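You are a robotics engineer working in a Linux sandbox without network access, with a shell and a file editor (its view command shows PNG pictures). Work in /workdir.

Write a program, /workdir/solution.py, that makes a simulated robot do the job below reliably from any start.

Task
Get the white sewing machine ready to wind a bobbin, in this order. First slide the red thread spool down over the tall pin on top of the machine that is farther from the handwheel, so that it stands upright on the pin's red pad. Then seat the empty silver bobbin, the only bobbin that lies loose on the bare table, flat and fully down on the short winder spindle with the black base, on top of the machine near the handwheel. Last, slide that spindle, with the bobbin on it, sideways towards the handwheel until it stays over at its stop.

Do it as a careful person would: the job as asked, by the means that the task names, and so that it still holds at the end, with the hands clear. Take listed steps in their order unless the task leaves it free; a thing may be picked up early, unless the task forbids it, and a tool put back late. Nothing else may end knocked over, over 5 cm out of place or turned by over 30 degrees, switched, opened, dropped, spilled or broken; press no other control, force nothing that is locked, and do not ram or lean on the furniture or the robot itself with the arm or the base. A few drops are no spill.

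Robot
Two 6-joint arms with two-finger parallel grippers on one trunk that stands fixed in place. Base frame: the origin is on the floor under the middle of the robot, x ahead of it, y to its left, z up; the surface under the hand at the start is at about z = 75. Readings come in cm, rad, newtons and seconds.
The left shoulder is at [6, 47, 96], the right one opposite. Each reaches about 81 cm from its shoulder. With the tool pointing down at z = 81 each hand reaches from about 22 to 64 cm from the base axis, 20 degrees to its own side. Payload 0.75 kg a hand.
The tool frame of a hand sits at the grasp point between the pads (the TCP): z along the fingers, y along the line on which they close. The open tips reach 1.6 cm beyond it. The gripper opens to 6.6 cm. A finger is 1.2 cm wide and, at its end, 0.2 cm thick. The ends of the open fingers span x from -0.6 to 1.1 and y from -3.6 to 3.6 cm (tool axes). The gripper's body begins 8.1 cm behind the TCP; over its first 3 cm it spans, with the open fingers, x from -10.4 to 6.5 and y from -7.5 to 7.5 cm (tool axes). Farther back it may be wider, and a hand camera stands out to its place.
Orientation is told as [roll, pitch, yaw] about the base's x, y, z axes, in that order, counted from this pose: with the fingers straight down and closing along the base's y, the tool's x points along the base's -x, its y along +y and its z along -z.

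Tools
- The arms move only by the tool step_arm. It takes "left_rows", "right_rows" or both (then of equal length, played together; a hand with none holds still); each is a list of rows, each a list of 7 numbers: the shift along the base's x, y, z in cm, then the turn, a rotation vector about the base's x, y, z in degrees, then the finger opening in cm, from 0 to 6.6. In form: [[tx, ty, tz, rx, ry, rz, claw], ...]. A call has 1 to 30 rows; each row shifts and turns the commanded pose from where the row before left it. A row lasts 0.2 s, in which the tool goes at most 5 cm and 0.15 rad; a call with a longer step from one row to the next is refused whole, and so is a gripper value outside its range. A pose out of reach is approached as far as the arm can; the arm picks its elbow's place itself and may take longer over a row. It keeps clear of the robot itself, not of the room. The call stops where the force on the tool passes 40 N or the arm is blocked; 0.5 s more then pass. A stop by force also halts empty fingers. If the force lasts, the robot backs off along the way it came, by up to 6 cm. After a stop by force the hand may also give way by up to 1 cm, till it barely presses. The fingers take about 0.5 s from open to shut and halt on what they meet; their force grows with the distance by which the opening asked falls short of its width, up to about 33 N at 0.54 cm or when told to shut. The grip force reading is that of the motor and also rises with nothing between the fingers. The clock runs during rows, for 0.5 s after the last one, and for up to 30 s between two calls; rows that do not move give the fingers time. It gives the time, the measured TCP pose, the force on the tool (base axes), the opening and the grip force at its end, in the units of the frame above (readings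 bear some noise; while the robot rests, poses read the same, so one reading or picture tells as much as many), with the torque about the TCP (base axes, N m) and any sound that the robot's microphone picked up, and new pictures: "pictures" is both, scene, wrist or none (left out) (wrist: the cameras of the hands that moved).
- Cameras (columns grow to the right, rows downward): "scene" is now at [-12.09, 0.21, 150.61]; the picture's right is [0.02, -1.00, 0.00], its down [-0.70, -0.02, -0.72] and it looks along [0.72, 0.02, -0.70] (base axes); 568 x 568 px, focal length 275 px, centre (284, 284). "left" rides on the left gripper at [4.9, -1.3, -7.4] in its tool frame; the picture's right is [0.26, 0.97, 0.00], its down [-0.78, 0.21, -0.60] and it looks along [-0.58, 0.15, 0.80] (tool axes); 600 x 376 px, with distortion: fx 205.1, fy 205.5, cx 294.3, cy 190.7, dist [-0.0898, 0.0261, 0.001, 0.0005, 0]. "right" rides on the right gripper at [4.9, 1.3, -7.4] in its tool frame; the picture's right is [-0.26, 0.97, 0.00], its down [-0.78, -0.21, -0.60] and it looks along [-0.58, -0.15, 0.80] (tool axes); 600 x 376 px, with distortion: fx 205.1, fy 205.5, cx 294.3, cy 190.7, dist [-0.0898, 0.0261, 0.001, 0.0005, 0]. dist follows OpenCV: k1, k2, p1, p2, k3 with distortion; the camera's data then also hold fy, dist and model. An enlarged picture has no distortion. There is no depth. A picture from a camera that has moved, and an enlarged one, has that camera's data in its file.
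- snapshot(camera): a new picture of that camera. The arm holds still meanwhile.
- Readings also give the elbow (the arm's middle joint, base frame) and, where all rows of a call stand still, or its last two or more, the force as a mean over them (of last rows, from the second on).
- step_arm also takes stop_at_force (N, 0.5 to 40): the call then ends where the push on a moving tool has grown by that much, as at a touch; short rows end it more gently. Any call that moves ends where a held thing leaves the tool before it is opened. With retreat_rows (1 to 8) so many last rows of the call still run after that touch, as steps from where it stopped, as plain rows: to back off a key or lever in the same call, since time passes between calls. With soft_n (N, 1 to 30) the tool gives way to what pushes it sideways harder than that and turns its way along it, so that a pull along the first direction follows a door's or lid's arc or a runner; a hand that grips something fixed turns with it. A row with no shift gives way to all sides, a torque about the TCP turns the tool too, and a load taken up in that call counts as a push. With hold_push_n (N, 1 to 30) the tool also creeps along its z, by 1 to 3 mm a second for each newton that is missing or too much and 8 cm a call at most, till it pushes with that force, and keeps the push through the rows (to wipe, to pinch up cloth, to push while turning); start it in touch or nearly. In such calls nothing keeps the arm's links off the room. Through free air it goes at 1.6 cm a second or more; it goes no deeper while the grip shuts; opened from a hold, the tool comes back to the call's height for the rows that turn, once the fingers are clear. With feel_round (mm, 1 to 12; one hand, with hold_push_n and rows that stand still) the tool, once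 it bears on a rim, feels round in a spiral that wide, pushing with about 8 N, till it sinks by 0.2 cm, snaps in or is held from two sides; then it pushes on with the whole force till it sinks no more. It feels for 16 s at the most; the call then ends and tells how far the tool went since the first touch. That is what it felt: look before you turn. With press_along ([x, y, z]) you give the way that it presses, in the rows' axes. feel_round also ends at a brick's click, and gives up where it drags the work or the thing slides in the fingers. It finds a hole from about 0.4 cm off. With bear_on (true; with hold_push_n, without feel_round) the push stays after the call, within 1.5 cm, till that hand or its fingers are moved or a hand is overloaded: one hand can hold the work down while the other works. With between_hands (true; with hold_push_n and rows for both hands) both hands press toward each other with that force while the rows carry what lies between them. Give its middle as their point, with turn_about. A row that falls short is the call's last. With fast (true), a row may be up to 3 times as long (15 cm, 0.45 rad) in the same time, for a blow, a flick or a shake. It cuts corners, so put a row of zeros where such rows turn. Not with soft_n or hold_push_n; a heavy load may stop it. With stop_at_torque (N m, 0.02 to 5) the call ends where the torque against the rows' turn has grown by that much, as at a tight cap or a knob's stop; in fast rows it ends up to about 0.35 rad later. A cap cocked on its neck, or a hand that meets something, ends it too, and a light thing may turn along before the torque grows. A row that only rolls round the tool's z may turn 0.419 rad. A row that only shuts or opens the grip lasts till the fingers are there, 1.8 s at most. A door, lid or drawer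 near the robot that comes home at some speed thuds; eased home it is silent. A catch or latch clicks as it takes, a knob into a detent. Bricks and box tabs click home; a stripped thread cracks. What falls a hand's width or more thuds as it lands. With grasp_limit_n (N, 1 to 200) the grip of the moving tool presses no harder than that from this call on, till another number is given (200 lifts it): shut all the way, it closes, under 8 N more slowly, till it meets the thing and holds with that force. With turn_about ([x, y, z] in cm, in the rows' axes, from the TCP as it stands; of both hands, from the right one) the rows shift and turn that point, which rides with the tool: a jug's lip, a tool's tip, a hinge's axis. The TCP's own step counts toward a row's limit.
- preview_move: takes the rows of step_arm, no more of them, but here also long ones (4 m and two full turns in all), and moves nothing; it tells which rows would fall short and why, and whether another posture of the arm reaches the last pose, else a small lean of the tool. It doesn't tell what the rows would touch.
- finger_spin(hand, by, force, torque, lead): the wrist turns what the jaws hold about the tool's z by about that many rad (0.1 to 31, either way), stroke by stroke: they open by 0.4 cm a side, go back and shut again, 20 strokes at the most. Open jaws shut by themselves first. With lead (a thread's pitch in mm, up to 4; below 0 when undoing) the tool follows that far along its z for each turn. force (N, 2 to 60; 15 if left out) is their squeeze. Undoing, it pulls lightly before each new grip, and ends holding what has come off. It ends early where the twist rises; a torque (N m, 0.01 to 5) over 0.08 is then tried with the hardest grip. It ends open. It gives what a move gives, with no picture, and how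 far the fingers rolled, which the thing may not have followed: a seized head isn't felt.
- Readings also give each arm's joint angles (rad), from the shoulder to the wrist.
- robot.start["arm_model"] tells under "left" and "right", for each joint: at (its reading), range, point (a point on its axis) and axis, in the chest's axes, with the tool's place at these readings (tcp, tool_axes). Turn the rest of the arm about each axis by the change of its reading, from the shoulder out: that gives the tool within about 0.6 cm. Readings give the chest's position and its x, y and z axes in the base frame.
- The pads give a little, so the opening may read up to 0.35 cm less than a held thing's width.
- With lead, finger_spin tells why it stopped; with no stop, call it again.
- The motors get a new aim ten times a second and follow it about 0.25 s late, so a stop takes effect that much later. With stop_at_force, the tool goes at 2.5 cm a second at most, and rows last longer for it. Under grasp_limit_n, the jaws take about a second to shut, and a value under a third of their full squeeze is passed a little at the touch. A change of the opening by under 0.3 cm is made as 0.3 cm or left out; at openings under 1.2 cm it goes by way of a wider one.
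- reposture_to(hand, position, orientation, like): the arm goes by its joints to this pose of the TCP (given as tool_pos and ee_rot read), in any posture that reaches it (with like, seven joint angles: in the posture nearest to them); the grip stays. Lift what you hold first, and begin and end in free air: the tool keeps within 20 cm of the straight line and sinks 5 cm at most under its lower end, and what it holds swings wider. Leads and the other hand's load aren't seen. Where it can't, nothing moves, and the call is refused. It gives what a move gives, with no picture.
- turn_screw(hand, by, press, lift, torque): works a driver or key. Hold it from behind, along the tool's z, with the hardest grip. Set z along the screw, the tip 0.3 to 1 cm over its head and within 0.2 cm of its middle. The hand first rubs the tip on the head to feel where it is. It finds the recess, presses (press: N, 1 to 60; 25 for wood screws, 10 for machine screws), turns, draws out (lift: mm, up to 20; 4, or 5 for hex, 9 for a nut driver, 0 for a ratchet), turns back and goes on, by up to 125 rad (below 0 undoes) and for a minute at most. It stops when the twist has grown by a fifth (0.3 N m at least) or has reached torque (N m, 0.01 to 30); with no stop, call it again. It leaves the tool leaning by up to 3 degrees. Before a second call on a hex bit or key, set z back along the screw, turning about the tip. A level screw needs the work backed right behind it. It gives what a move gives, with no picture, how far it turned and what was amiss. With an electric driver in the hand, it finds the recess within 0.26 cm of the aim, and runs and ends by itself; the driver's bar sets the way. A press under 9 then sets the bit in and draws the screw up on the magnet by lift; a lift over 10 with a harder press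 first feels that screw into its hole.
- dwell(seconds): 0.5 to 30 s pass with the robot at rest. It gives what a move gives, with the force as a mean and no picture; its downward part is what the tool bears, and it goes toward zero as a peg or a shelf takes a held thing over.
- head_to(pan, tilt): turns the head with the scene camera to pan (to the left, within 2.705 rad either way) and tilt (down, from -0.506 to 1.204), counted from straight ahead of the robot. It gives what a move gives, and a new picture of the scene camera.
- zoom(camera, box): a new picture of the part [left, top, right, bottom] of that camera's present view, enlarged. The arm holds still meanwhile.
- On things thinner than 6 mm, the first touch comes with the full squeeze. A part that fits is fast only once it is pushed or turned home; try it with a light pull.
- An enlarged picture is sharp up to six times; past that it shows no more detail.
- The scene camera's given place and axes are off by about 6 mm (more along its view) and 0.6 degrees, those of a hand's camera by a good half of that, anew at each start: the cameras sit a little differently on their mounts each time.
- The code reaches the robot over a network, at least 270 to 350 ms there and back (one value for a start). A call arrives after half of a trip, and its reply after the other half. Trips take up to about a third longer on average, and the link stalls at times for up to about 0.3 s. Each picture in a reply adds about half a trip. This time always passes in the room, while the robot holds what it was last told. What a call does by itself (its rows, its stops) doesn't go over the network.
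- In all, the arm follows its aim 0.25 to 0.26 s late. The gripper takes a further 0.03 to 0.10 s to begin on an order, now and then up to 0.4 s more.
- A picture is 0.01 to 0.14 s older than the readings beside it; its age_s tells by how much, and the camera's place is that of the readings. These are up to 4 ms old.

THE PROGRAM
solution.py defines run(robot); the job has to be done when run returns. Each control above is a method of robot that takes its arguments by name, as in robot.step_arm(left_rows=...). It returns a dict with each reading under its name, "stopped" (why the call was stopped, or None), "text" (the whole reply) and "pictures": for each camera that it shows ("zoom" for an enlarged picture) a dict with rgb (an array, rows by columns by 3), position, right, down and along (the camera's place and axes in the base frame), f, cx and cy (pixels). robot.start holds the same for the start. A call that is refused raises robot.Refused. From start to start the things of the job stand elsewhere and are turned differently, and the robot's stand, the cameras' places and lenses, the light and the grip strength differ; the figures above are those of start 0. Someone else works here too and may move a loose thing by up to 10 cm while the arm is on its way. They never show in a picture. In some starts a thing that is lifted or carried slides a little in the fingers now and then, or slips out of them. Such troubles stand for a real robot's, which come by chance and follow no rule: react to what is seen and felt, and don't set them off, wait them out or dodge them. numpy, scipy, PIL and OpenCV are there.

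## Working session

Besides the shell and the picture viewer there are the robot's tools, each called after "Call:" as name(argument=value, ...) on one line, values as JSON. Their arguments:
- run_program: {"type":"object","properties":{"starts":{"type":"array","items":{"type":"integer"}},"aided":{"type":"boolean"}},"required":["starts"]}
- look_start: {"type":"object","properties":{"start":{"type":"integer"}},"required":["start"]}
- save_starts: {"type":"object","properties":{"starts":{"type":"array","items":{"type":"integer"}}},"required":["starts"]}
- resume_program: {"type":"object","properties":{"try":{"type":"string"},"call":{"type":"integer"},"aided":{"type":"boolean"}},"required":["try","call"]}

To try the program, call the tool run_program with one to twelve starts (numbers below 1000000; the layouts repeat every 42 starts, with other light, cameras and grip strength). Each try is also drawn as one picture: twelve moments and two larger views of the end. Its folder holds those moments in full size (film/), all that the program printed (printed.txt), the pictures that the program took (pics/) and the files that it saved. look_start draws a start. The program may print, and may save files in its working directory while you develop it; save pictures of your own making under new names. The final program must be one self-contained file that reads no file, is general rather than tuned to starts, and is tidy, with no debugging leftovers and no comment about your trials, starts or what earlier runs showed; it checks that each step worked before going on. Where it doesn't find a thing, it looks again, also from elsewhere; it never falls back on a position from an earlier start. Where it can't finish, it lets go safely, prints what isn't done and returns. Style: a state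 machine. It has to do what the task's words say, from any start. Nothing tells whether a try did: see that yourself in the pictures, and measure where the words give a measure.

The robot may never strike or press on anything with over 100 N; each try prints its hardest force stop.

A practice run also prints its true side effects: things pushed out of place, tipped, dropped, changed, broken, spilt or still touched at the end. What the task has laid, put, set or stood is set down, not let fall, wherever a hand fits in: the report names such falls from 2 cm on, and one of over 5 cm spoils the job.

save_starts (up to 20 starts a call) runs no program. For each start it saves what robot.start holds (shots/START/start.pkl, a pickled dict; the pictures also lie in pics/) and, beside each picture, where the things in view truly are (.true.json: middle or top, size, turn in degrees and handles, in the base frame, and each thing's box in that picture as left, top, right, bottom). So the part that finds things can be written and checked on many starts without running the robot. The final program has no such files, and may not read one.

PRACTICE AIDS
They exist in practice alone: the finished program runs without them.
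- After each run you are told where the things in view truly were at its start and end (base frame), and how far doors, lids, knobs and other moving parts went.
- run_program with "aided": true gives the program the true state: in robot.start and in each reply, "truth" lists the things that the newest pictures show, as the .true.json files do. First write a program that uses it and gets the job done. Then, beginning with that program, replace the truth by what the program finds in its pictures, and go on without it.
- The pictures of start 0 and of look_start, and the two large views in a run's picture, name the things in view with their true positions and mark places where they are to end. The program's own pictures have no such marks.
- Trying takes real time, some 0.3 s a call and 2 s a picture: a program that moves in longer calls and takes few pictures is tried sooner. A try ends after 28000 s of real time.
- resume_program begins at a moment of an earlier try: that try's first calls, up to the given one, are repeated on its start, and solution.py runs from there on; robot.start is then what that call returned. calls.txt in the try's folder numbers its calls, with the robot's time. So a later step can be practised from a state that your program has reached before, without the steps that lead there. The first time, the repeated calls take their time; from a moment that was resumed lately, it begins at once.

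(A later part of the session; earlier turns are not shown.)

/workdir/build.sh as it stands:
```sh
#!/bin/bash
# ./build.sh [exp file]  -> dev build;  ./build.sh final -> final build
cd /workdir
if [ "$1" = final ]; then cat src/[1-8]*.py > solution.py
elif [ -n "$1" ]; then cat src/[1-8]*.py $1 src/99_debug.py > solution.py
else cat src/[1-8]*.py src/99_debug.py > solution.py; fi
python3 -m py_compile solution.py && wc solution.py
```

```bash
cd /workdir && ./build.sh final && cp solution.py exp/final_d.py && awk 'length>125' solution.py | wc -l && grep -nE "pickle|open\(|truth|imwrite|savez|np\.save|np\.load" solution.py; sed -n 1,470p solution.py
```

```text
 1555  9464 76096 solution.py
0
"""Get the sewing machine ready to wind a bobbin: spool on its pin, bobbin on the winder, winder over.

Lengths are in cm, angles in rad, poses are 4 x 4 matrices in the base frame unless said otherwise.
"""
import contextlib
import itertools
from collections import namedtuple

import cv2
import numpy as np
from scipy.ndimage import gaussian_filter1d
from scipy.sparse.csgraph import dijkstra
from scipy.spatial import ConvexHull
from scipy.spatial.transform import Rotation

X, Y, Z = np.eye(3)
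DEG = np.pi / 180


# ---------------------------------------------------------------- geometry

def unit(v):
    return v / np.maximum(np.linalg.norm(v, axis=-1, keepdims=True), 1e-12)


def rot(vector):
    return Rotation.from_rotvec(vector).as_matrix()


def rotvec(axes):
    return Rotation.from_matrix(axes).as_rotvec()


def frame(place=(0, 0, 0), axes=np.eye(3)):
    pose = np.eye(4)
    pose[:3, :3], pose[:3, 3] = axes, place
    return pose


def inverse(pose):
    return frame(-pose[:3, :3].T @ pose[:3, 3], pose[:3, :3].T)


def carry(pose, points):
    return np.asarray(points, float) @ pose[:3, :3].T + pose[:3, 3]


def shifted(pose, shift):
    return frame(shift) @ pose


def turned(pose, turn, pivot):
    return frame(pivot, rot(turn)) @ frame(-np.asarray(pivot)) @ pose


def swing(a, b):
    """The shortest turn that takes direction a to direction b."""
    axis = np.cross(a, b)
    return unit(axis) * np.arctan2(np.linalg.norm(axis), a @ b)


def heading(v):
    return np.arctan2(v[1], v[0])


def level(angle):
    return np.array([np.cos(angle), np.sin(angle), 0.0])


def ball(centre, radius):
    """Points all round a place, to frame a picture with."""
    directions = unit(np.array([d for d in itertools.product((-1, 0, 1), repeat=3) if any(d)], float))
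    return centre + radius * directions


class Solid:
    """A convex body, kept as its bounding planes and as points along its edges."""

    def __init__(self, normals, offsets, points):
        self.normals, self.offsets, self.points = normals, offsets, points
        self.low, self.high = points.min(0), points.max(0)

    @classmethod
    def hull(cls, corners, spacing=1.0):
        corners = np.asarray(corners, float)
        hull = ConvexHull(corners)
        planes = np.unique(hull.equations.round(6), axis=0)
        on = abs(corners @ planes[:, :3].T + planes[:, 3]) < 1e-3
        points = [np.linspace(corners[i], corners[j], 2 + int(np.linalg.norm(corners[i] - corners[j]) / spacing))
                  for i, j in itertools.combinations(hull.vertices, 2) if (on[i] & on[j]).sum() > 1]
        return cls(planes[:, :3], planes[:, 3], np.unique(np.vstack(points).round(6), axis=0))

    @classmethod
    def box(cls, xs, ys, zs, spacing=1.5):
        return cls.hull(list(itertools.product(xs, ys, zs)), spacing)

    @classmethod
    def post(cls, x, y, z0, z1, radius, end_radius=None, sides=24):
        rim = np.array([level(a) for a in np.arange(sides) * 2 * np.pi / sides])
        return cls.hull(np.vstack([[x, y, z0] + radius * rim, [x, y, z1] + (end_radius or radius) * rim]))

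    def at(self, pose):
        normals = self.normals @ pose[:3, :3].T
        return Solid(normals, self.offsets - normals @ pose[:3, 3], carry(pose, self.points))

    def distance(self, points):
        return (points @ self.normals.T + self.offsets).max(-1)

    def clearance(self, other, enough):
        """A lower bound on the gap to another solid, good to know up to `enough`."""
        apart = np.maximum(self.low - other.high, other.low - self.high).max()
        if apart >= enough:
            return apart
        return min(self.distance(other.points).min(), other.distance(self.points).min())

    def hides(self, eye, points, slack):
        """Which of the points lie behind the solid, grown by `slack`, as seen from the eye."""
        start = self.normals @ eye + self.offsets - slack
        rate = (points - eye) @ self.normals.T
        crossing = -start / np.where(abs(rate) < 1e-9, 1e-9, rate)
        enter = np.where(rate < 0, crossing, 0).max(1)
        leave = np.where(rate >= 0, crossing, 1).min(1)
        return np.maximum(enter, 0) < np.minimum(leave, 1)


def placed(solids, pose):
    return [solid.at(pose) for solid in solids]


def clearance(movers, obstacles, enough=5.0):
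    return min([enough] + [a.clearance(b, enough) for a in movers for b in obstacles])


# ---------------------------------------------------------------- fitting shapes to pictures
#
# A shape is a list of edges. An edge's cue tells how its inner side differs from its outer one:
# 'red' or 'pale' (more or less red), 'dark' or 'bright', or 'any'.

Outline = namedtuple('Outline', 'points tangents inward cues tags')
Fit = namedtuple('Fit', 'pose quality support')
POLARITY = {'red': (1, 0), 'pale': (-1, 0), 'dark': (0, -1), 'bright': (0, 1), 'any': (0, 0)}


class Ring:
    """A level circle or, with a thickness below it, the silhouette of a disc from above."""

    def __init__(self, x, y, z, radius, cue, count=32, tag='', thickness=0.0):
        self.cue, self.tag, self.thickness = cue, tag, thickness
        self.out = np.array([level(a) for a in (np.arange(count) + 0.5) * 2 * np.pi / count])
        self.points = [x, y, z] + radius * self.out

    def trace(self, eye):
        near = ((eye - self.points) * self.out).sum(1, keepdims=True) > 0
        return self.points - near * self.thickness * Z, np.cross(Z, self.out), -self.out


class Flanks:
    """The two sides of an upright cylinder."""

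    def __init__(self, x, y, z0, z1, radius, cue, count=10, tag=''):
        self.cue, self.tag, self.radius = cue, tag, radius
        self.axis = np.linspace([x, y, z0], [x, y, z1], 2 * count + 1)[1::2]

    def trace(self, eye):
        to_eye = eye - self.axis[0]
        half = np.arccos(min(1.0, self.radius / np.hypot(*to_eye[:2])))
        out = np.repeat([level(heading(to_eye) + half), level(heading(to_eye) - half)], len(self.axis), axis=0)
        return np.tile(self.axis, (2, 1)) + self.radius * out, np.tile(Z, (len(out), 1)), -out


class Shape:
    """Edges, the solids that may hide them, and how many of their points must show for a full score."""

    def __init__(self, edges, solids, enough=80):
        self.edges, self.solids, self.enough = edges, solids, enough

    def outline(self, pose, eye):
        """The edge points that the shape itself doesn't hide."""
        eye = carry(inverse(pose), eye)
        traces = [edge.trace(eye) for edge in self.edges]
        points, tangents, inward = (np.vstack(part) for part in zip(*traces))
        counts = [len(trace[0]) for trace in traces]
        cues = np.repeat([POLARITY[edge.cue] for edge in self.edges], counts, axis=0)
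        tags = np.repeat([edge.tag for edge in self.edges], counts)
        seen = np.ones(len(points), bool)
        for solid in self.solids:
            seen &= ~solid.hides(eye, points, -0.004)
        axes = pose[:3, :3].T
        return Outline(carry(pose, points[seen]), tangents[seen] @ axes, inward[seen] @ axes, cues[seen], tags[seen])


def camera_pose(picture):
    u, _, vt = np.linalg.svd(np.column_stack([picture['right'], picture['down'], picture['along']]))
    return frame(picture['position'], u @ vt)


def tones(rgb):
    """Redness and brightness, both as logarithms so that they hardly depend on the light."""
    rgb = rgb + 8
    return np.stack([np.log(2 * rgb[..., 0] / (rgb[..., 1] + rgb[..., 2])), np.log(rgb.mean(-1))], -1)


class View:
    """An enlarged picture, its camera's pose, and the solids that stand in the way."""

    def __init__(self, picture, pose, blockers=()):
        self.rgb = picture['rgb'].astype(np.float32)
        self.pose, self.eye, self.blockers = pose, pose[:3, 3], list(blockers)
        self.focal = picture['f']
        self.centre = np.array([picture['cx'], picture['cy']]) - 0.5
        self.size = np.array(self.rgb.shape[1::-1])
        grain = np.median(abs(self.rgb - cv2.blur(self.rgb, (3, 3))))
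        self.faint = 0.6 + 0.5 * grain
        self.fields = {}

    def project(self, points):
        local = carry(inverse(self.pose), points)
        return self.focal * local[..., :2] / np.maximum(local[..., 2:], 1e-3) + self.centre

    def ray(self, pixel):
        return unit(self.pose[:3, :3] @ np.append(pixel - self.centre, self.focal))

    def shows(self, points, margin=4):
        pixels = self.project(points)
        seen = ((pixels >= margin) & (pixels < self.size - margin)).all(1)
        for solid in self.blockers:
            seen &= ~solid.hides(self.eye, points, 0.04)
        return seen

    def sample(self, pixels):
        where = pixels.astype(np.float32).reshape(len(pixels), -1, 2)
        colours = cv2.remap(self.rgb, where, None, cv2.INTER_LINEAR, borderMode=cv2.BORDER_REPLICATE)
        return colours.reshape(pixels.shape[:-1] + (3,))

    def trace(self, shape, pose, clip=True):
        """The shape's outline, with its pixels and their inward normals."""
        line = shape.outline(pose, self.eye)
        if clip:
            seen = self.shows(line.points)
            line = Outline(*(part[seen] for part in line))
        pixels = self.project(line.points)
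        normals = unit(self.project(line.points + 0.01 * line.tangents) - pixels)[:, ::-1] * [1, -1]
        side = ((self.project(line.points + 0.01 * line.inward) - pixels) * normals).sum(1)
        return line, pixels, normals * np.where(side < 0, -1, 1)[:, None]

    def nearest_edges(self, pixels, normals, cues, reach):
        """How far along its normal each pixel lies from a fitting edge, and how clear that edge is."""
        steps = np.arange(-reach - 4, reach + 5)
        along = normals[:, ::-1] * [1, -1]
        grid = (pixels[:, None, None] + steps[:, None, None] * normals[:, None, None]
                + np.arange(-2, 3)[:, None] * along[:, None, None])
        profile = self.sample(grid).mean(2)
        slope = np.linalg.norm(gaussian_filter1d(profile, 1.0, axis=1, order=1), axis=2)
        before, peak, after = slope[:, 3:-5], slope[:, 4:-4], slope[:, 5:-3]
        tone = tones(profile)
        contrast = ((tone[:, 6:-2] - tone[:, 2:-6]) * cues[:, None]).sum(2)
        fitting = np.where(cues.any(1)[:, None], np.clip(contrast / 0.12, 0, 1), 1)
        clear = ((peak >= before) & (peak > after)) * fitting * peak ** 2 / (peak ** 2 + self.faint ** 2)
        offset = steps[4:-4] + np.clip(0.5 * (before - after) / np.minimum(before - 2 * peak + after, -1e-6), -0.5, 0.5)
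        best = (clear * peak ** 0.3 * np.exp(-(offset / reach) ** 2)).argmax(1)
        rows = np.arange(len(pixels))
        return offset[rows, best], clear[rows, best]

    def edge_fields(self, shrink):
        """Directions of the edges in redness, in brightness and (as doubled angles) in any colour."""
        if shrink not in self.fields:
            small = cv2.resize(cv2.GaussianBlur(self.rgb, (0, 0), 0.45 * shrink), None, fx=1 / shrink, fy=1 / shrink,
                               interpolation=cv2.INTER_AREA)
            gy, gx = np.gradient(tones(small), axis=(0, 1))
            scale = np.sqrt(gx ** 2 + gy ** 2 + 0.05 ** 2)
            cy, cx = np.gradient(small, axis=(0, 1))
            total = (cx ** 2 + cy ** 2).sum(2) + (2 * self.faint) ** 2
            layers = [*np.moveaxis(gx / scale, 2, 0), *np.moveaxis(gy / scale, 2, 0),
                      (cx ** 2 - cy ** 2).sum(2) / total, 2 * (cx * cy).sum(2) / total]
            self.fields[shrink] = [cv2.GaussianBlur(layer.astype(np.float32), (0, 0), 0.8) for layer in layers]
        return self.fields[shrink]

    def slide(self, shape, pose, reach, shrink):
        """Slide the shape's outline over the picture: the best match and its shift in pixels."""
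        line, pixels, normals = self.trace(shape, pose, clip=False)
        fields = self.edge_fields(shrink)
        span = int(reach / shrink) + 1
        match = np.zeros((2 * span + 1, 2 * span + 1), np.float32)
        height, width = fields[0].shape
        nx, ny = normals.T
        weights = np.column_stack([line.cues * nx[:, None], line.cues * ny[:, None],
                                   np.column_stack([nx * nx - ny * ny, 2 * nx * ny]) * ~line.cues.any(1)[:, None]])
        corners = np.rint(((pixels + 0.5) / shrink - 0.5).clip(-1e4, 1e4)).astype(int) - span
        for (u, v), weight in zip(corners, weights.astype(np.float32)):
            u0, u1, v0, v1 = max(u, 0), min(u + len(match), width), max(v, 0), min(v + len(match), height)
            if u0 < u1 and v0 < v1:
                for k in np.flatnonzero(weight):
                    match[v0 - v:v1 - v, u0 - u:u1 - u] += weight[k] * fields[k][v0:v1, u0:u1]
        v, u = np.unravel_index(match.argmax(), match.shape)
        return match[v, u] / max(len(pixels), 1), (np.array([u, v]) - span) * shrink

    def refine(self, shape, guess, slack, reach=8):
        """Pull the shape onto the picture's edges, as far from the guess as the slack allows."""
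        pose, pivot = guess, guess[:3, 3] if slack.pivot is None else slack.pivot
        for reach in [r for r in (32, 20, 13, 8, 5, 3, 2, 2) if r <= reach]:
            line, pixels, normals = self.trace(shape, pose)
            if len(pixels) < 16:
                return Fit(pose, 0.0, {})
            offset, clear = self.nearest_edges(pixels, normals, line.cues, reach)
            moves = [np.cross(axis, line.points - pivot) for axis in np.eye(3)] + list(np.eye(3))
            rates = np.column_stack([((self.project(line.points + 1e-4 * move) - pixels) * normals).sum(1) / 1e-4
                                     for move in moves])
            change, step = pose @ inverse(guess), np.zeros(6)
            strayed = np.append(rotvec(change[:3, :3]), carry(change, pivot) - pivot)
            for _ in range(4):
                weight = clear / (1 + ((offset - rates @ step) / (0.3 * reach)) ** 2) ** 2 / 4
                step = np.linalg.solve(rates.T @ (rates * weight[:, None]) + slack.stiffness,
                                       rates.T @ (weight * offset) - slack.stiffness @ strayed)
            pose = shifted(turned(pose, step[:3], pivot), step[3:])
        found = clear * np.exp(-((offset - rates @ step) / 1.2) ** 2)
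        support = {tag: found[line.tags == tag].mean() for tag in set(line.tags)}
        return Fit(pose, found.sum() / max(len(found), shape.enough), support)

    def matches(self, shape, guesses, slack, reach, plane=None, tries=3, pulls=(8,), shrink=2):
        """Search round each guess, `reach` pixels wide, and refine the likeliest; the best fit comes first.

        A guess is moved within the plane of that normal, or else swung about the eye.
        """
        fits = []
        for _, shift, guess in sorted(((*self.slide(shape, guess, reach, shrink), guess) for guess in guesses),
                                      key=lambda match: -match[0])[:tries]:
            middle = shape.outline(guess, self.eye).points.mean(0) - self.eye
            sight = self.ray(self.project(self.eye + middle) + shift)
            if plane is None:
                guess = turned(guess, swing(unit(middle), sight), self.eye)
            else:
                guess = shifted(guess, sight * (middle @ plane) / (sight @ plane) - middle)
            fits += [self.refine(shape, guess, slack, pull) for pull in pulls]
        return sorted(fits, key=lambda fit: -fit.quality)

    def variants(self, shape, pose, depths, rolls=(0,), nods=(0,)):
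        """The pose made nearer or farther by these shares, rolled about the line of sight, and tipped towards it."""
        middle = shape.outline(pose, self.eye).points.mean(0)
        sight = middle - self.eye
        return [turned(shifted(pose, depth * sight), roll * unit(sight) + nod * unit(np.cross(pose[:3, 2], sight)), middle)
                for depth, roll, nod in itertools.product(depths, rolls, nods)]

    def span(self, length, point):
        """How many pixels a length covers at that place."""
        return self.focal * length / np.linalg.norm(point - self.eye)


class Slack:
    """How far a pose may be turned about a pivot (else its origin), and shifted, along the given axes."""

    def __init__(self, turn, shift, pivot=None, axes=np.eye(3)):
        self.pivot, self.stiffness = pivot, np.zeros((6, 6))
        for k, spread in ((0, turn), (3, shift)):
            self.stiffness[k:k + 3, k:k + 3] = axes @ np.diag(1 / (np.ones(3) * spread) ** 2) @ axes.T


# ---------------------------------------------------------------- the things

TABLE = 75.0

# Spool and bobbin: the origin is in the middle, z runs along the hole.
SPOOL_HALF, SPOOL_RADIUS = 2.4, 1.2
BOBBIN_HALF, BOBBIN_RADIUS = 0.575, 1.025


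def spool_shape(thread):
    belly, shoulder, flange, neck = 1.16, 1.9, 2.165, 1.025
    edges = [Flanks(0, 0, -shoulder, shoulder, belly, thread, 20, 'thread')]
    solids = [Solid.post(0, 0, -shoulder, shoulder, belly)]
    for end in (-1, 1):
        edges += [Ring(0, 0, end * SPOOL_HALF, SPOOL_RADIUS, 'any', 40, 'face'),
                  Ring(0, 0, end * flange, SPOOL_RADIUS, 'any', 32, 'rim'),
                  Ring(0, 0, end * flange, neck, thread, 32, 'neck'),
                  Ring(0, 0, end * SPOOL_HALF, 0.35, 'dark', 12, 'hole')]
        solids += [Solid.post(0, 0, end * flange, end * SPOOL_HALF, SPOOL_RADIUS),
                   Solid.post(0, 0, end * shoulder, end * flange, belly, neck)]
    return Shape(edges, solids)


def bobbin_shape():
    flange, hub = 0.495, 0.4
    edges, solids = [Flanks(0, 0, -flange, flange, hub, 'any', 8, 'hub')], [Solid.post(0, 0, -flange, flange, hub)]
    for end in (-1, 1):
        edges += [Ring(0, 0, end * BOBBIN_HALF, BOBBIN_RADIUS, 'any', 40, 'face'),
                  Ring(0, 0, end * flange, BOBBIN_RADIUS, 'any', 32, 'rim'),
                  Ring(0, 0, end * BOBBIN_HALF, 0.3, 'dark', 20, 'hole')]
        solids.append(Solid.post(0, 0, end * flange, end * BOBBIN_HALF, BOBBIN_RADIUS))
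    return Shape(edges, solids)


# The machine: the origin is on the pad of the pin far from the handwheel, x to the back, -y to the handwheel.
PAD_HEIGHT, PIN_LENGTH = 104.6, 5.2
PINS = (0.0, -4.6)
SEAT = np.array([-1.8, -8.6, 0.3])
SPINDLE_LENGTH, WINDER_TRAVEL = 1.41, 0.8
STOP = (-1.8, -11.3)


def pin_shape(y):
    return Shape([Ring(0, y, 0, 1.3, 'red', 40, 'pad', 0.075), Flanks(0, y, 0.3, 3.7, 0.24, 'any', 8, 'pin'),
                  Flanks(0, y, 3.7, PIN_LENGTH, 0.24, 'any', 7, 'pin'), Ring(0, y, PIN_LENGTH, 0.24, 'any', 8, 'tip')],
                 [Solid.post(0, y, 0, PIN_LENGTH, 0.24)])


def winder_shape():
    (x, y, seat), point = SEAT, SEAT[2] + SPINDLE_LENGTH
    return Shape([Ring(x, y, seat - 0.01, 0.69, 'dark', 40, 'base', 0.08), Ring(x, y, point, 0.2, 'any', 12, 'point'),
                  Flanks(x, y, 0.6, 1.45, 0.28, 'any', 8, 'spindle')],
                 [Solid.post(x, y, seat, 1.49, 0.28), Solid.post(x, y, 1.49, point, 0.28, 0.2)])


def joined(*shapes):
    return Shape([edge for shape in shapes for edge in shape.edges], [s for shape in shapes for s in shape.solids])


SPOOL, ANY_SPOOL, BOBBIN = spool_shape('red'), spool_shape('any'), bobbin_shape()
STOP_POST = Shape([Flanks(*STOP, 0.1, 0.85, 0.6, 'any', 6, 'stop'), Ring(*STOP, 1.13, 0.45, 'any', 20, 'stop')],
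                  [Solid.post(*STOP, -0.1, 0.98, 0.6), Solid.post(*STOP, 0.98, 1.13, 0.6, 0.45)])
TOP = joined(pin_shape(PINS[0]), pin_shape(PINS[1]), STOP_POST, winder_shape())
TOP_FROM_NEAR = Shape(TOP.edges, TOP.solids, enough=30)
TOP_MIDDLE = np.array([-0.9, -5.4, 2.0])

MACHINE_BODY = [Solid.box((-10.2, 4.0), (-14.6, 24.2), (-29.6, -21.4)),
                Solid.box((-7.6, 3.6), (-14.6, 21.5), (-21.4, -0.8)),
                Solid.box((-10.5, -7), (-12, -3), (-24, -2.8)),
                Solid.box((-5.6, 2), (-17.5, -14), (-9.4, -1.8))]
MACHINE_TOP = Solid.box((-7.3, 3.3), (-14.3, 21.2), (-3, -0.05))
MACHINE_FITTINGS = [Solid.box((-6.7, -3), (-3.4, 12), (-0.1, 0.95)), Solid.post(-1.6, 7.8, -0.1, 0.9, 0.7, sides=8),
                    Solid.box((-4.2, -2.8), (-4.3, -2.9), (-0.1, 1.1)), Solid.box((-4.2, -2.8), (11.5, 12.9), (-0.1, 1.1)),
                    Solid.post(*STOP, -0.1, 1.15, 0.62, sides=12)]
PIN_SOLIDS = [Solid.post(0, y, 0, PIN_LENGTH, 0.25, sides=8) for y in PINS]
SPINDLE_SOLID = Solid.post(*SEAT[:2], 0, SEAT[2] + SPINDLE_LENGTH, 0.3, sides=8)
BEHIND_MACHINE = Solid.box((16, 60), (-120, 120), (-30, 70), 500)
TABLE_TOP = Solid.box((-200, 200), (-200, 200), (TABLE - 50, TABLE), 500)


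class Item(namedtuple('Item', 'name shape half radius opening pitch grips seat post post_length lookout first_look')):
    """A thing that goes on a post.

    It is best held at `pitch`. A grip tells where the fingers' lowest corner lies: so far beyond the thing's axis,
    so high above its foot. From `lookout` over the post's tip the hand's camera has a free view.
    """
    __hash__, __eq__ = object.__hash__, object.__eq__

    def body(self, pose, berth=0.0):
        return Solid.post(0, 0, -self.half, self.half + berth, self.radius + 0.045 + berth, sides=10).at(pose)

    def on_post(self, machine, offset=(0, 0, 0)):
        return machine @ frame(self.seat + self.half * Z + offset)

    def offset(self, machine, pose):
        """Where its foot is from the seat, in the machine's axes."""
        return carry(inverse(machine), pose[:3, 3] - self.half * pose[:3, 2] * np.sign(pose[2, 2])) - self.seat

    def rest_height(self, pose):
        return self.half if abs(pose[2, 2]) > 0.7 else self.radius

    def surroundings(self, pose, margin):
        return np.vstack([ball(carry(pose, end * self.half * Z), self.radius + margin) for end in (-1, 1)])


RED_SPOOL = Item('red spool', SPOOL, SPOOL_HALF, SPOOL_RADIUS, opening=4.6, pitch=36 * DEG,
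                 grips=((0.8, 2.3), (0.8, 2.8), (0.8, 3.5), (0.35, 2.8)), seat=np.zeros(3), post=PIN_SOLIDS[0],
                 post_length=PIN_LENGTH, lookout=2.8, first_look=(-14, 27))
EMPTY_BOBBIN = Item('bobbin', BOBBIN, BOBBIN_HALF, BOBBIN_RADIUS, opening=3.8, pitch=52 * DEG,
                    grips=((0.25, 0.2), (0.05, 0.4), (0.0, 0.65)), seat=SEAT, post=SPINDLE_SOLID,
                    post_length=SPINDLE_LENGTH, lookout=5.0, first_look=(-14, -22))


# ---------------------------------------------------------------- the robot
```

```bash
cd /workdir && sed -n 470,975p solution.py
```

```text
# ---------------------------------------------------------------- the robot

class Setback(Exception):
    """A step didn't work out; the job looks again and goes on from what it finds."""


class Unclear(Setback):
    """A picture doesn't show well enough what it should."""


HAND_DOWN = np.diag([-1.0, 1.0, -1.0])
WRIST_TO_TOOL = np.array([[0.0, 0, 1], [0, 1, 0], [-1, 0, 0]])
UPPER_ARM, ELBOW_OFFSET, FOREARM, HAND_LENGTH = 30.0, 6.0, 30.0, 20.0
# The wrist is kept bent to one side, since rows can't lead it through its straight position.
JOINT_LOW = np.array([-3.05, -1.815, 0.035, -3.05, 0.2, -3.05])
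JOINT_HIGH = np.array([3.05, 1.222, 3.107, 3.05, 2.199, 3.05])
# Base, shoulder and elbow: the torque (N cm) at which they start to move, and their lag for each N cm.
JOINT_FRICTION = np.array([40.0, 280.0, 150.0])
JOINT_GIVE = np.array([4.7e-5, 6.5e-5, 3.5e-5])
WIDE_OPEN = 6.6

# Cross-sections of a finger: z, its span in x, and its span in y beyond half the opening.
FINGER = ((1.6, (-0.095, 0.9), (0.0, 0.175)), (-2.0, (-1.356, 1.603), (0.347, 1.791)),
          (-4.0, (-2.7, 2.9), (0.5, 2.7)), (-7.2, (-2.7, 2.9), (0.5, 2.7)))
FINGER_CORNERS = {side: np.array([[x, side * y, z] for z, xs, ys in FINGER for x in xs for y in ys]) for side in (1, -1)}
FINGER_SOLIDS = [(side, Solid.hull(corners[part], 0.5))
                 for side, corners in FINGER_CORNERS.items() for part in (slice(0, 8), slice(4, 16))]
PALM = [Solid.box((-2.5, 3.1), (-7.9, 7.9), (-10.4, -6.8)), Solid.box((-11.4, 0), (-2.6, 2.6), (-14.4, -9.6)),
        Solid.box((-4, 3.8), (-4.2, 4.2), (-23, -10))]
LENS_CASE = Solid.box((-1.1, 1.1), (-1.1, 1.1), (-1.1, 1.1), 1.0)
FOREARM_SOLID = Solid.box((-3, FOREARM), (-4, 4), (-3.5, 3.5), 3.0)
TRUNK = [Solid.box((-40, 18.3), (-62, 62), (79.5, 83.5), 3.0),
         *(Solid.post(6, y, 83.5, 100, 9, sides=8) for y in (47, -47))]


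def tool_axes(pitch, azimuth):
    """The fingers point `pitch` below the horizon, towards `azimuth`, and close horizontally."""
    return rot(azimuth * Z) @ rot((pitch - np.pi / 2) * Y) @ HAND_DOWN


def fingers(gap):
    return [solid.at(frame(side * gap / 2 * Y)) for side, solid in FINGER_SOLIDS]


class Fingertip:
    """The silhouette of a finger's end, an edge like Ring and Flanks."""
    cue, tag = 'dark', 'finger'

    def __init__(self, side, gap):
        self.corners = FINGER_CORNERS[side][:8] + side * gap / 2 * Y

    def trace(self, eye):
        rays = self.corners - eye
        rim = self.corners[ConvexHull(rays[:, :2] / rays[:, 2:]).vertices]
        points, tangents = [], []
        for a, b in zip(rim, np.roll(rim, 1, axis=0)):
            if max(a[2], b[2]) > 0:
                for t in np.linspace(0.08, 0.92, 4 + int(3 * np.linalg.norm(b - a))):
                    points.append(a + t * (b - a))
                    tangents.append(unit(b - a))
        points = np.array(points)
        return points, np.array(tangents), unit(self.corners.mean(0) - points)


def zoom_on(robot, camera, lens, pose, points):
    """An enlarged picture of those of the points that the camera has in view."""
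    local = carry(inverse(pose), points)
    ahead = local[local[:, 2] > 0.5 * np.linalg.norm(local, axis=1)]
    flat = ahead[:, :2] / ahead[:, 2:] if len(ahead) else np.zeros((1, 2))
    k1, k2 = lens.get('dist', (0, 0))[:2]
    r2 = (flat ** 2).sum(1, keepdims=True)
    size = np.array(lens['rgb'].shape[1::-1], float)
    pixels = (lens['f'] * flat * (1 + k1 * r2 + k2 * r2 ** 2) + [lens['cx'], lens['cy']]).clip(0, size)
    low, high = pixels.min(0), pixels.max(0)
    span = size * max(((high - low) / size).max(), 1 / 6)
    corner = ((low + high - span) / 2).clip(0, size - span)
    return robot.zoom(camera=camera, box=[*corner.tolist(), *(corner + span).tolist()])['pictures']['zoom']


class Head:
    def __init__(self, robot):
        self.robot, self.lens = robot, robot.start['pictures']['scene']

    def turn(self, pan, tilt):
        reply = self.robot.head_to(pan=float(np.clip(pan, -2.7, 2.7)), tilt=float(np.clip(tilt, -0.5, 1.2)))
        self.lens = reply['pictures']['scene']
        return self.lens

    def look(self, centre, radius, blockers=()):
        """An enlarged view round a place; the head turns to it if need be."""
        pose = camera_pose(self.lens)
        local = carry(inverse(pose), ball(centre, radius))
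        if (self.lens['f'] * abs(local[:, :2]) > self.lens['cx'] * local[:, 2:]).any():
            sight = unit(centre - pose[:3, 3])
            pose = camera_pose(self.turn(heading(sight), -np.arcsin(sight[2])))
        picture = zoom_on(self.robot, 'scene', self.lens, pose, ball(centre, radius))
        return View(picture, camera_pose(picture), blockers)


class Arm:
    """One arm with its hand and camera. Its poses are the read ones, turned by the twist that pictures reveal."""

    def __init__(self, robot, side):
        self.robot, self.side = robot, side
        self.sign = 1 if side == 'right' else -1
        self.shoulder = np.array([6.0, -47.0 * self.sign, 96.0])
        self.twist = frame()
        self.take(robot.start)
        self.aim, self.claw, self.heard = self.reading, min(self.gap, WIDE_OPEN), ''
        self.lens = robot.start['pictures'][side]
        self.mount = inverse(self.pose) @ camera_pose(self.lens)
        self.case = LENS_CASE.at(frame([5.36, 1.42 * self.sign, -8.04]))
        self.calibrated = False

    def take(self, reply):
        def reading(name):
            return reply[f'{self.side}_{name}']
        self.place = np.array(reading('tool_pos'), float)
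        self.reading = frame(self.place, Rotation.from_euler('xyz', reading('ee_rot')).as_matrix() @ HAND_DOWN)
        self.joints = np.delete(reading('joint angles'), 2)
        self.gap = reading('finger_gap')
        self.force = np.array(reply.get(f'{self.side}_mean force', reading('force')), float)

    @property
    def pose(self):
        return self.reading @ self.twist

    def is_holding(self):
        return self.claw == 0 and self.gap > 0.6

    # ---- kinematics

    def links(self, q):
        """The poses of the forearm and of the hand, as it would be read, at these joint angles."""
        upper = rot(self.sign * q[0] * Z) @ rot(q[1] * Y)
        forearm = frame(self.shoulder + upper @ [ELBOW_OFFSET, 0, UPPER_ARM], upper @ rot((q[2] - np.pi / 2) * Y))
        wrist = Rotation.from_euler('XYX', q[3:] * [self.sign, 1, self.sign]).as_matrix()
        return forearm, forearm @ frame(FOREARM * X, wrist @ WRIST_TO_TOOL) @ frame(HAND_LENGTH * Z)

    def solve(self, reading):
        """The joint angles that give a reading; None if it is too far off."""
        axes = reading[:3, :3]
        wrist = reading[:3, 3] - HAND_LENGTH * axes[:, 2] - self.shoulder
        upper, reach = np.hypot(UPPER_ARM, ELBOW_OFFSET), np.linalg.norm(wrist)
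        if not 5 < reach < upper + FOREARM:
            return None
        rise = np.arcsin(wrist[2] / reach) + np.arccos((upper ** 2 + reach ** 2 - FOREARM ** 2) / (2 * upper * reach))
        dip = np.pi - rise - np.arccos((upper ** 2 + FOREARM ** 2 - reach ** 2) / (2 * upper * FOREARM))
        shoulder = np.pi / 2 - rise - np.arctan2(ELBOW_OFFSET, UPPER_ARM)
        m = (rot(heading(wrist) * Z) @ rot(dip * Y)).T @ axes @ WRIST_TO_TOOL.T
        return np.array([self.sign * heading(wrist), shoulder, np.pi / 2 + dip - shoulder,
                         self.sign * np.arctan2(m[1, 0], -m[2, 0]), np.arccos(m[0, 0].clip(-1, 1)),
                         self.sign * np.arctan2(m[0, 1], m[0, 2])])

    def rates(self, q, point=(0, 0, 0)):
        """How a point of the hand shifts, and how the hand turns, with each joint."""
        hand, moves = self.links(q)[1], [self.links(q + 1e-4 * joint)[1] for joint in np.eye(6)]
        return (np.column_stack([carry(move - hand, point) for move in moves]) / 1e-4,
                np.column_stack([rotvec(move[:3, :3] @ hand[:3, :3].T) for move in moves]) / 1e-4)

    def slack(self):
        """How far base, shoulder and elbow trail their commands because they stick, or bear on something."""
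        return -JOINT_GIVE * (self.force @ self.rates(self.joints, -HAND_LENGTH * Z)[0][:, :3])

    def commanded(self):
        q = self.solve(self.aim)
        return self.joints if q is None else q

    def posture(self, pose):
        return self.solve(pose @ self.twist.T)

    def hand_at(self, q):
        return self.links(q)[1] @ self.twist

    def solids(self, q, gap, load=()):
        forearm, hand = self.links(q)
        return placed([*fingers(gap), *PALM, self.case, *load], hand @ self.twist) + [FOREARM_SOLID.at(forearm)]

    def resting(self, pitch=60 * DEG):
        """Joint angles with the hand high up by the shoulder, out of the head's way."""
        return self.solve(frame(self.shoulder + [22, -4 * self.sign, 24], tool_axes(pitch, 0)))

    # ---- moving

    def play(self, aims, rest=4):
        """Lead the commanded pose through these poses, one a row, and then keep still for some rows."""
        rows = [[*(b - a)[:3, 3].tolist(), *(rotvec(b[:3, :3] @ a[:3, :3].T) / DEG).tolist(), self.claw]
                for a, b in itertools.pairwise([self.aim, *aims])] + [[0.0] * 6 + [self.claw]] * rest
        for k in range(0, len(rows), 30):
            reply = self.robot.step_arm(**{f'{self.side}_rows': rows[k:k + 30]})
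            self.take(reply)
            self.heard += str(reply.get('heard', ''))
            trouble = reply['stopped'] or next((key for key in reply if 'out of reach' in key), None)
            if trouble:
                self.aim = self.reading
                raise Setback(f'the {self.side} arm was held up: {trouble}')
        self.aim = [self.aim, *aims][-1]

    def set_claw(self, opening):
        self.claw = float(opening)
        self.play([], 3)

    def swing_through(self, postures):
        """Go by the joints, through free air."""
        q, aims = self.commanded(), []
        for goal in postures:
            probes = [self.links(p)[1] for p in np.linspace(q, goal, 13)]
            paces = [max(np.linalg.norm((b - a)[:3, 3]) / 3.5, np.linalg.norm(rotvec(b[:3, :3] @ a[:3, :3].T)) / 0.12)
                     for a, b in itertools.pairwise(probes)]
            rows = max(abs(goal - q).max() / 0.13, len(paces) * max(paces))
            steps = np.convolve(np.ones(1 + int(rows)), np.ones(3))
            aims += [self.links(q + t * (goal - q))[1] for t in np.cumsum(steps) / steps.sum()]
            q = goal
        self.play(aims)
        if abs(self.joints - q).max() > 0.3:
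            raise Setback(f'the {self.side} arm came to another posture')

    def glide(self, goal, pace=1.0):
        """Go straight towards a pose, `pace` cm a row, taking up the slack of each joint that has to move."""
        start, reading = self.pose, self.reading
        shift, turn = goal[:3, 3] - self.place, rotvec(goal[:3, :3] @ start[:3, :3].T)
        count = 1 + int(max(np.linalg.norm(shift), 25 * np.linalg.norm(turn)) / pace)
        q, aims, play = self.posture(start), [], JOINT_GIVE * JOINT_FRICTION
        first = slack = self.slack().clip(-play, play)
        for t in np.arange(1, count + 1) / count:
            ahead = self.posture(shifted(turned(start, t * turn, self.place), t * shift))
            if ahead is None or abs(ahead - q).max() > 1.0:
                raise Setback(f'the {self.side} arm can\'t go that way')
            slack, q = (slack + 5 * (ahead - q)[:3]).clip(-play, play), ahead
            pose = self.links(q + np.append(slack - first, np.zeros(3)))[1]
            aims.append(frame((self.aim + pose - reading)[:3, 3], pose[:3, :3] @ reading[:3, :3].T @ self.aim[:3, :3]))
        self.play(aims)

    def nudge(self, shift, relax=(0, 0, 0)):
        """Add a small shift to the command, and let off these shares of the slack.

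        The shoulder, which sticks the most, is spared at the cost of a slight turn of the hand.
        """
        q = self.commanded()
        shifts, turns = self.rates(q)
        ease = np.linalg.inv(np.diag([1, 60, 1, 3, 1, 1]) + 2 * turns.T @ turns)
        step = ease @ shifts.T @ np.linalg.solve(shifts @ ease @ shifts.T, shift)
        step[:3] -= self.slack() * relax
        self.play([self.links(q + share * step)[1] for share in (0.5, 1)], 2)

    def settle(self, goal, across=0.1, upright=0.15, pace=1.0, tries=6):
        """Glide to a pose and correct until the readings agree with it; whether they do."""
        for _ in range(tries):
            if self.is_at(goal, across, upright):
                break
            self.glide(goal, pace)
        return self.is_at(goal, across, upright)

    def is_at(self, goal, across, upright):
        miss = goal[:3, 3] - self.place
        turn = np.linalg.norm(rotvec(goal[:3, :3] @ self.pose[:3, :3].T))
        return np.hypot(*miss[:2]) < across and abs(miss[2]) < upright and turn < 0.01 + across / 10

    # ---- seeing

    def look(self, points, blockers=()):
        pose = self.pose @ self.mount
        picture = zoom_on(self.robot, self.side, self.lens, pose, points)
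        return View(picture, pose, [*placed(fingers(self.gap), self.pose), *blockers])

    def calibrate(self):
        """Find where the camera really sits, from where it sees the fingertips; whether that worked."""
        tips = Shape([Fingertip(side, self.gap) for side in (1, -1)], [], enough=55)
        picture = zoom_on(self.robot, self.side, self.lens, self.mount,
                          np.vstack([ball([0.4, side * self.gap / 2, 0.6], 1.8) for side in (1, -1)]))
        view = View(picture, self.mount)
        guesses = [frame(depth * self.mount[:3, 2]) for depth in np.linspace(-1.2, 1.2, 9)]
        fit = view.matches(tips, guesses, Slack(1 * DEG, 0.5, view.eye), 0.1 * view.focal, self.mount[:3, 2])[0]
        if fit.quality > 0.6:
            self.mount, self.calibrated = inverse(fit.pose) @ self.mount, True
        return self.calibrated

    def untwist(self, turn):
        """Pictures showed that the hand is turned by this rotation vector from where it was thought to be."""
        self.twist = frame(axes=rot(self.reading[:3, :3].T @ turn)) @ self.twist


# ---------------------------------------------------------------- planning

PITCHES = np.array([12, 16, 20, 24, 28, 32, 36, 41, 46, 52, 60, 70, 80, 90, 105]) * DEG
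SPINS = np.arange(36) * 10 * DEG
LOWEST_CORNER = np.array([0.9, 0.0, 1.6])
HOVER, LOOSE, CAMERA_DROP = 2.0, 0.9, 4.9

# The hand may come close to floors but keeps its distance from obstacles. It avoids the shunned poses, which led to
# a setback, and its camera should have a free view of the watched points.
Room = namedtuple('Room', 'floors obstacles shunned watched', defaults=[()])
Move = namedtuple('Move', 'cost hand joints')
Plan = namedtuple('Plan', 'cost arm pick')


def hold_for(item, pitch, grip):
    """The pose of an upright thing in the tool frame, for a pitch of the tool and a grip."""
    axes = tool_axes(pitch, 0).T
    return frame(LOWEST_CORNER + axes @ [-grip[0], 0, item.half - grip[1]], axes)


def backed(hand, back, up=0.0):
    return shifted(hand, up * Z - back * hand[:3, 2])


def lookout(item, hand):
    """The hand raised over the post, and drawn back until its camera sees the seat past the held thing."""
    height, back = item.post_length + item.lookout, -level(heading(hand[:3, 2]))
    below_fingers = (height + item.half + 1.5) * -hand[2, 0]
    return shifted(hand, height * Z + back * max(0, below_fingers - CAMERA_DROP) / (back @ hand[:3, 0]))


def reaching_path(item, hand):
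    """Stations of reaching for a thing, each a pose of the hand and an opening."""
    return [(pose, item.opening) for pose in (backed(hand, 8, 5), backed(hand, 3, 0.6), hand)]


def pick_path(item, hand):
    return [*reaching_path(item, hand), (shifted(hand, 6 * Z), 2 * item.radius)]


def place_path(item, hand):
    """Stations of putting a thing on its post and leaving it there."""
    poses = [lookout(item, hand), shifted(hand, (item.post_length + HOVER) * Z), shifted(hand, item.post_length / 2 * Z)]
    return [(pose, 2 * item.radius) for pose in poses] + leaving_path(item, hand)


def set_down_path(item, hand):
    return [(shifted(hand, 6 * Z), 2 * item.radius), *leaving_path(item, hand)]


def leaving_path(item, hand):
    return [(pose, 2 * item.radius + LOOSE) for pose in (hand, backed(hand, 3, 1), backed(hand, 6, 4))]


def joint_distance(a, b):
    return np.linalg.norm((a - b) * [1, 1, 1, 0.5, 0.5, 0.3])


def strain(q):
    """How awkward a posture is: near a limit, stretched out, or twisted."""
    margin = np.minimum(q - JOINT_LOW, JOINT_HIGH - q).min()
    if margin < 0.05 or q[2] < 0.4:
        return np.inf
    return 12 * max(0, 0.33 - margin) ** 2 + 10 * max(0, 1.05 - q[2]) ** 2 + 0.04 * (q[3] ** 2 + q[5] ** 2)


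def path_joints(arm, poses, near):
    """How strained the arm is along some poses, and its joint angles there."""
    path = list(itertools.takewhile(lambda q: q is not None, map(arm.posture, poses)))
    if len(path) < len(poses) or abs(np.diff(path, axis=0)).max(initial=0) > 1.2:
        return np.inf, None
    return max(map(strain, path)) + (0 if near is None else 0.2 * joint_distance(path[-1], near)), np.array(path)


def crowding(arm, q, gap, room):
    """What a posture costs for coming near things, and for having them in the camera's way."""
    solids = arm.solids(q, gap)
    space = clearance(solids, room.obstacles, 2.0)
    if space < 0.15 or clearance(solids, room.floors, 0.5) < 0.1:
        return np.inf
    cost = 0.6 / space - 0.3
    if len(room.watched):
        eye = (arm.hand_at(q) @ arm.mount)[:3, 3]
        cost += 1.5 * np.any([solid.hides(eye, room.watched, 0.4) for solid in room.obstacles], axis=0).mean()
    return cost


def best_move(arm, hands, path, room, limit=np.inf, near=None):
    """Of some poses of the hand, the one whose path of stations is the easiest."""
    options = []
    for hand in hands:
        poses, gaps = zip(*path(hand))
        cost, joints = path_joints(arm, poses, near)
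        cost += 0.7 * sum(np.linalg.norm((hand - old)[:3] * [7, 7, 7, 1]) < 4 for old in room.shunned)
        options.append((cost, hand, joints, gaps))
    best = Move(limit, None, None)
    for cost, hand, joints, gaps in sorted(options, key=lambda option: option[0]):
        if cost >= best.cost:
            break
        worst = 0.0
        for k in np.argsort([arm.links(q)[1][2, 3] for q in joints]):
            worst = max(worst, crowding(arm, joints[k], gaps[k], room))
            if cost + worst >= best.cost:
                break
        else:
            best = Move(cost + worst, hand, joints)
    return best if best.hand is not None else None


def hands_round(pose, hold):
    """All poses of the hand, from above, that have a thing at `pose` in this hold, either end first."""
    ends = (frame(), frame(axes=rot(np.pi * X)))
    hands = [pose @ end @ frame(axes=rot(spin * Z)) @ inverse(hold) for end in ends for spin in SPINS]
    return [hand for hand in hands if hand[2, 2] < -0.15 and abs(hand[2, 1]) < 0.1]


def holds_for(item):
    """The ways to hold a thing, each with its cost, the best first."""
    options = sorted((6 * (pitch - item.pitch) ** 2 + 0.4 * k, pitch, grip)
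                     for pitch in PITCHES for k, grip in enumerate(item.grips))
    return [(cost, hold_for(item, pitch, grip)) for cost, pitch, grip in options]


def watching(room, item, pose):
    return room._replace(watched=carry(pose, np.linspace(-item.half * Z, item.half * Z, 5)))


def plan_transfer(arms, item, start, goal, goal_path, room, goal_room):
    """The easiest arm and pick to take a thing from `start` to `goal`, or None."""
    best, room = Plan(8.0, None, None), watching(room, item, start)
    for (cost, hold), arm in itertools.product(holds_for(item), arms):
        place = best_move(arm, hands_round(goal, hold), lambda hand: goal_path(item, hand), goal_room, best.cost - cost)
        pick = place and best_move(arm, hands_round(start, hold), lambda hand: pick_path(item, hand), room,
                                   best.cost - cost - place.cost, place.joints[0])
        if pick:
            best = Plan(cost + place.cost + pick.cost, arm, pick)
    return best if best.arm else None


def plan_shove(arms, item, start, shift, room):
    """The easiest arm and pick to move a thing on its post by a short shift, or None."""
    def path(hand):
        return reaching_path(item, hand) + leaving_path(item, shifted(hand, shift))

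    best, room = Plan(8.0, None, None), watching(room, item, start)
    for (cost, hold), arm in itertools.product(holds_for(item), arms):
        pick = best_move(arm, hands_round(start, hold), path, room, best.cost - cost)
        if pick:
            best = Plan(cost + pick.cost, arm, pick)
    return best if best.arm else None


def plan_look(arms, target, room):
    """An arm, and its joint angles, whose camera looks down on a place; None if there is none."""
    options = []
    for arm in arms:
        out = heading(target - arm.shoulder)
        turns = [tool_axes(pitch * DEG, out + aside * DEG) for pitch in (55, 70, 85) for aside in (-50, -25, 0, 25, 50)]
        hands = [frame(target - axes @ [-2, 0, distance], axes) for axes in turns for distance in (18, 26)]
        move = best_move(arm, hands, lambda hand: [(hand, WIDE_OPEN)], room, 3.0)
        if move:
            options.append((move.cost, arm, move.joints[0]))
    return min(options, key=lambda option: option[0])[1:] if options else None


def waypoints(arm, ends, chance):
    """Postures to pass through: first behind the ends, above them and nearer the shoulder, then scattered."""
    for hand in map(arm.hand_at, ends):
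        out = heading(hand[:3, 3] - arm.shoulder)
        vias = [frame(hand[:3, 3] + rise * Z - closer * level(out), axes) for rise, closer, axes in
                itertools.product((7, 16, 28), (0, 12), (hand[:3, :3], tool_axes(60 * DEG, out)))]
        yield from (q for q in map(arm.posture, [backed(hand, 6, 1), *vias]) if q is not None)
    while True:
        yield ends[0] + chance.uniform() * (ends[1] - ends[0]) + chance.normal(0, [0.3, 0.45, 0.35, 0.3, 0.5, 0.3])


def route(arm, goal, obstacles, load, air):
    """Postures to swing through so as to reach the joint angles `goal`, `air` cm clear of everything; or None."""
    def space(q):
        return clearance(arm.solids(q, max(arm.claw, arm.gap), load), obstacles, 4.0)

    def is_free(i, j):
        steps = np.linspace(nodes[i], nodes[j], 3 + int(abs(nodes[i] - nodes[j]) @ [14, 14, 12, 5, 6, 3]))
        places = np.array([arm.links(q)[1][:3, 3] for q in steps])
        wanted = np.min([spaces[k] - 0.3 + 0.15 * np.linalg.norm(places - places[end], axis=1)
                         for k, end in ((i, 0), (j, -1))], axis=0).clip(max=air)
        return all(space(q) >= least for q, least in zip(steps[1:-1], wanted[1:-1]))

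    nodes, free = [arm.joints, goal], {}
    spaces = [space(q) for q in nodes]
    sides = [arm.hand_at(q)[1, 3] for q in nodes]
    low, high = [18, min(sides) - 15, TABLE + 9], [60, max(sides) + 15, 135]
    vias = waypoints(arm, nodes[:2], np.random.default_rng(0))
    for count in (0, 60, 150, 400):
        for q in itertools.islice(vias, count):
            place = arm.hand_at(q)[:3, 3]
            if (min(*(q - JOINT_LOW), *(JOINT_HIGH - q)) > 0.1 and q[2] > 0.8 and (low < place).all()
                    and (place < high).all() and space(q) >= air):
                nodes.append(q)
                spaces.append(air)
        lengths = np.array([[0.3 + joint_distance(a, b) for b in nodes] for a in nodes])
        for _ in range(80):
            for edge in free:
                lengths[edge] *= free[edge]
            before = dijkstra(lengths, indices=1, return_predecessors=True)[1]
            path = [0]
            while before[path[-1]] >= 0:
                path.append(before[path[-1]])
            if len(path) == 1:
                break
            for i, j in itertools.pairwise(path):
                if (i, j) not in free:
                    free[i, j] = free[j, i] = is_free(i, j)
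                if not free[i, j]:
                    break
            else:
                return [nodes[k] for k in path[1:]]
    return None


# ---------------------------------------------------------------- finding things in pictures

GOOD = 0.5
CELL = 10.0
```

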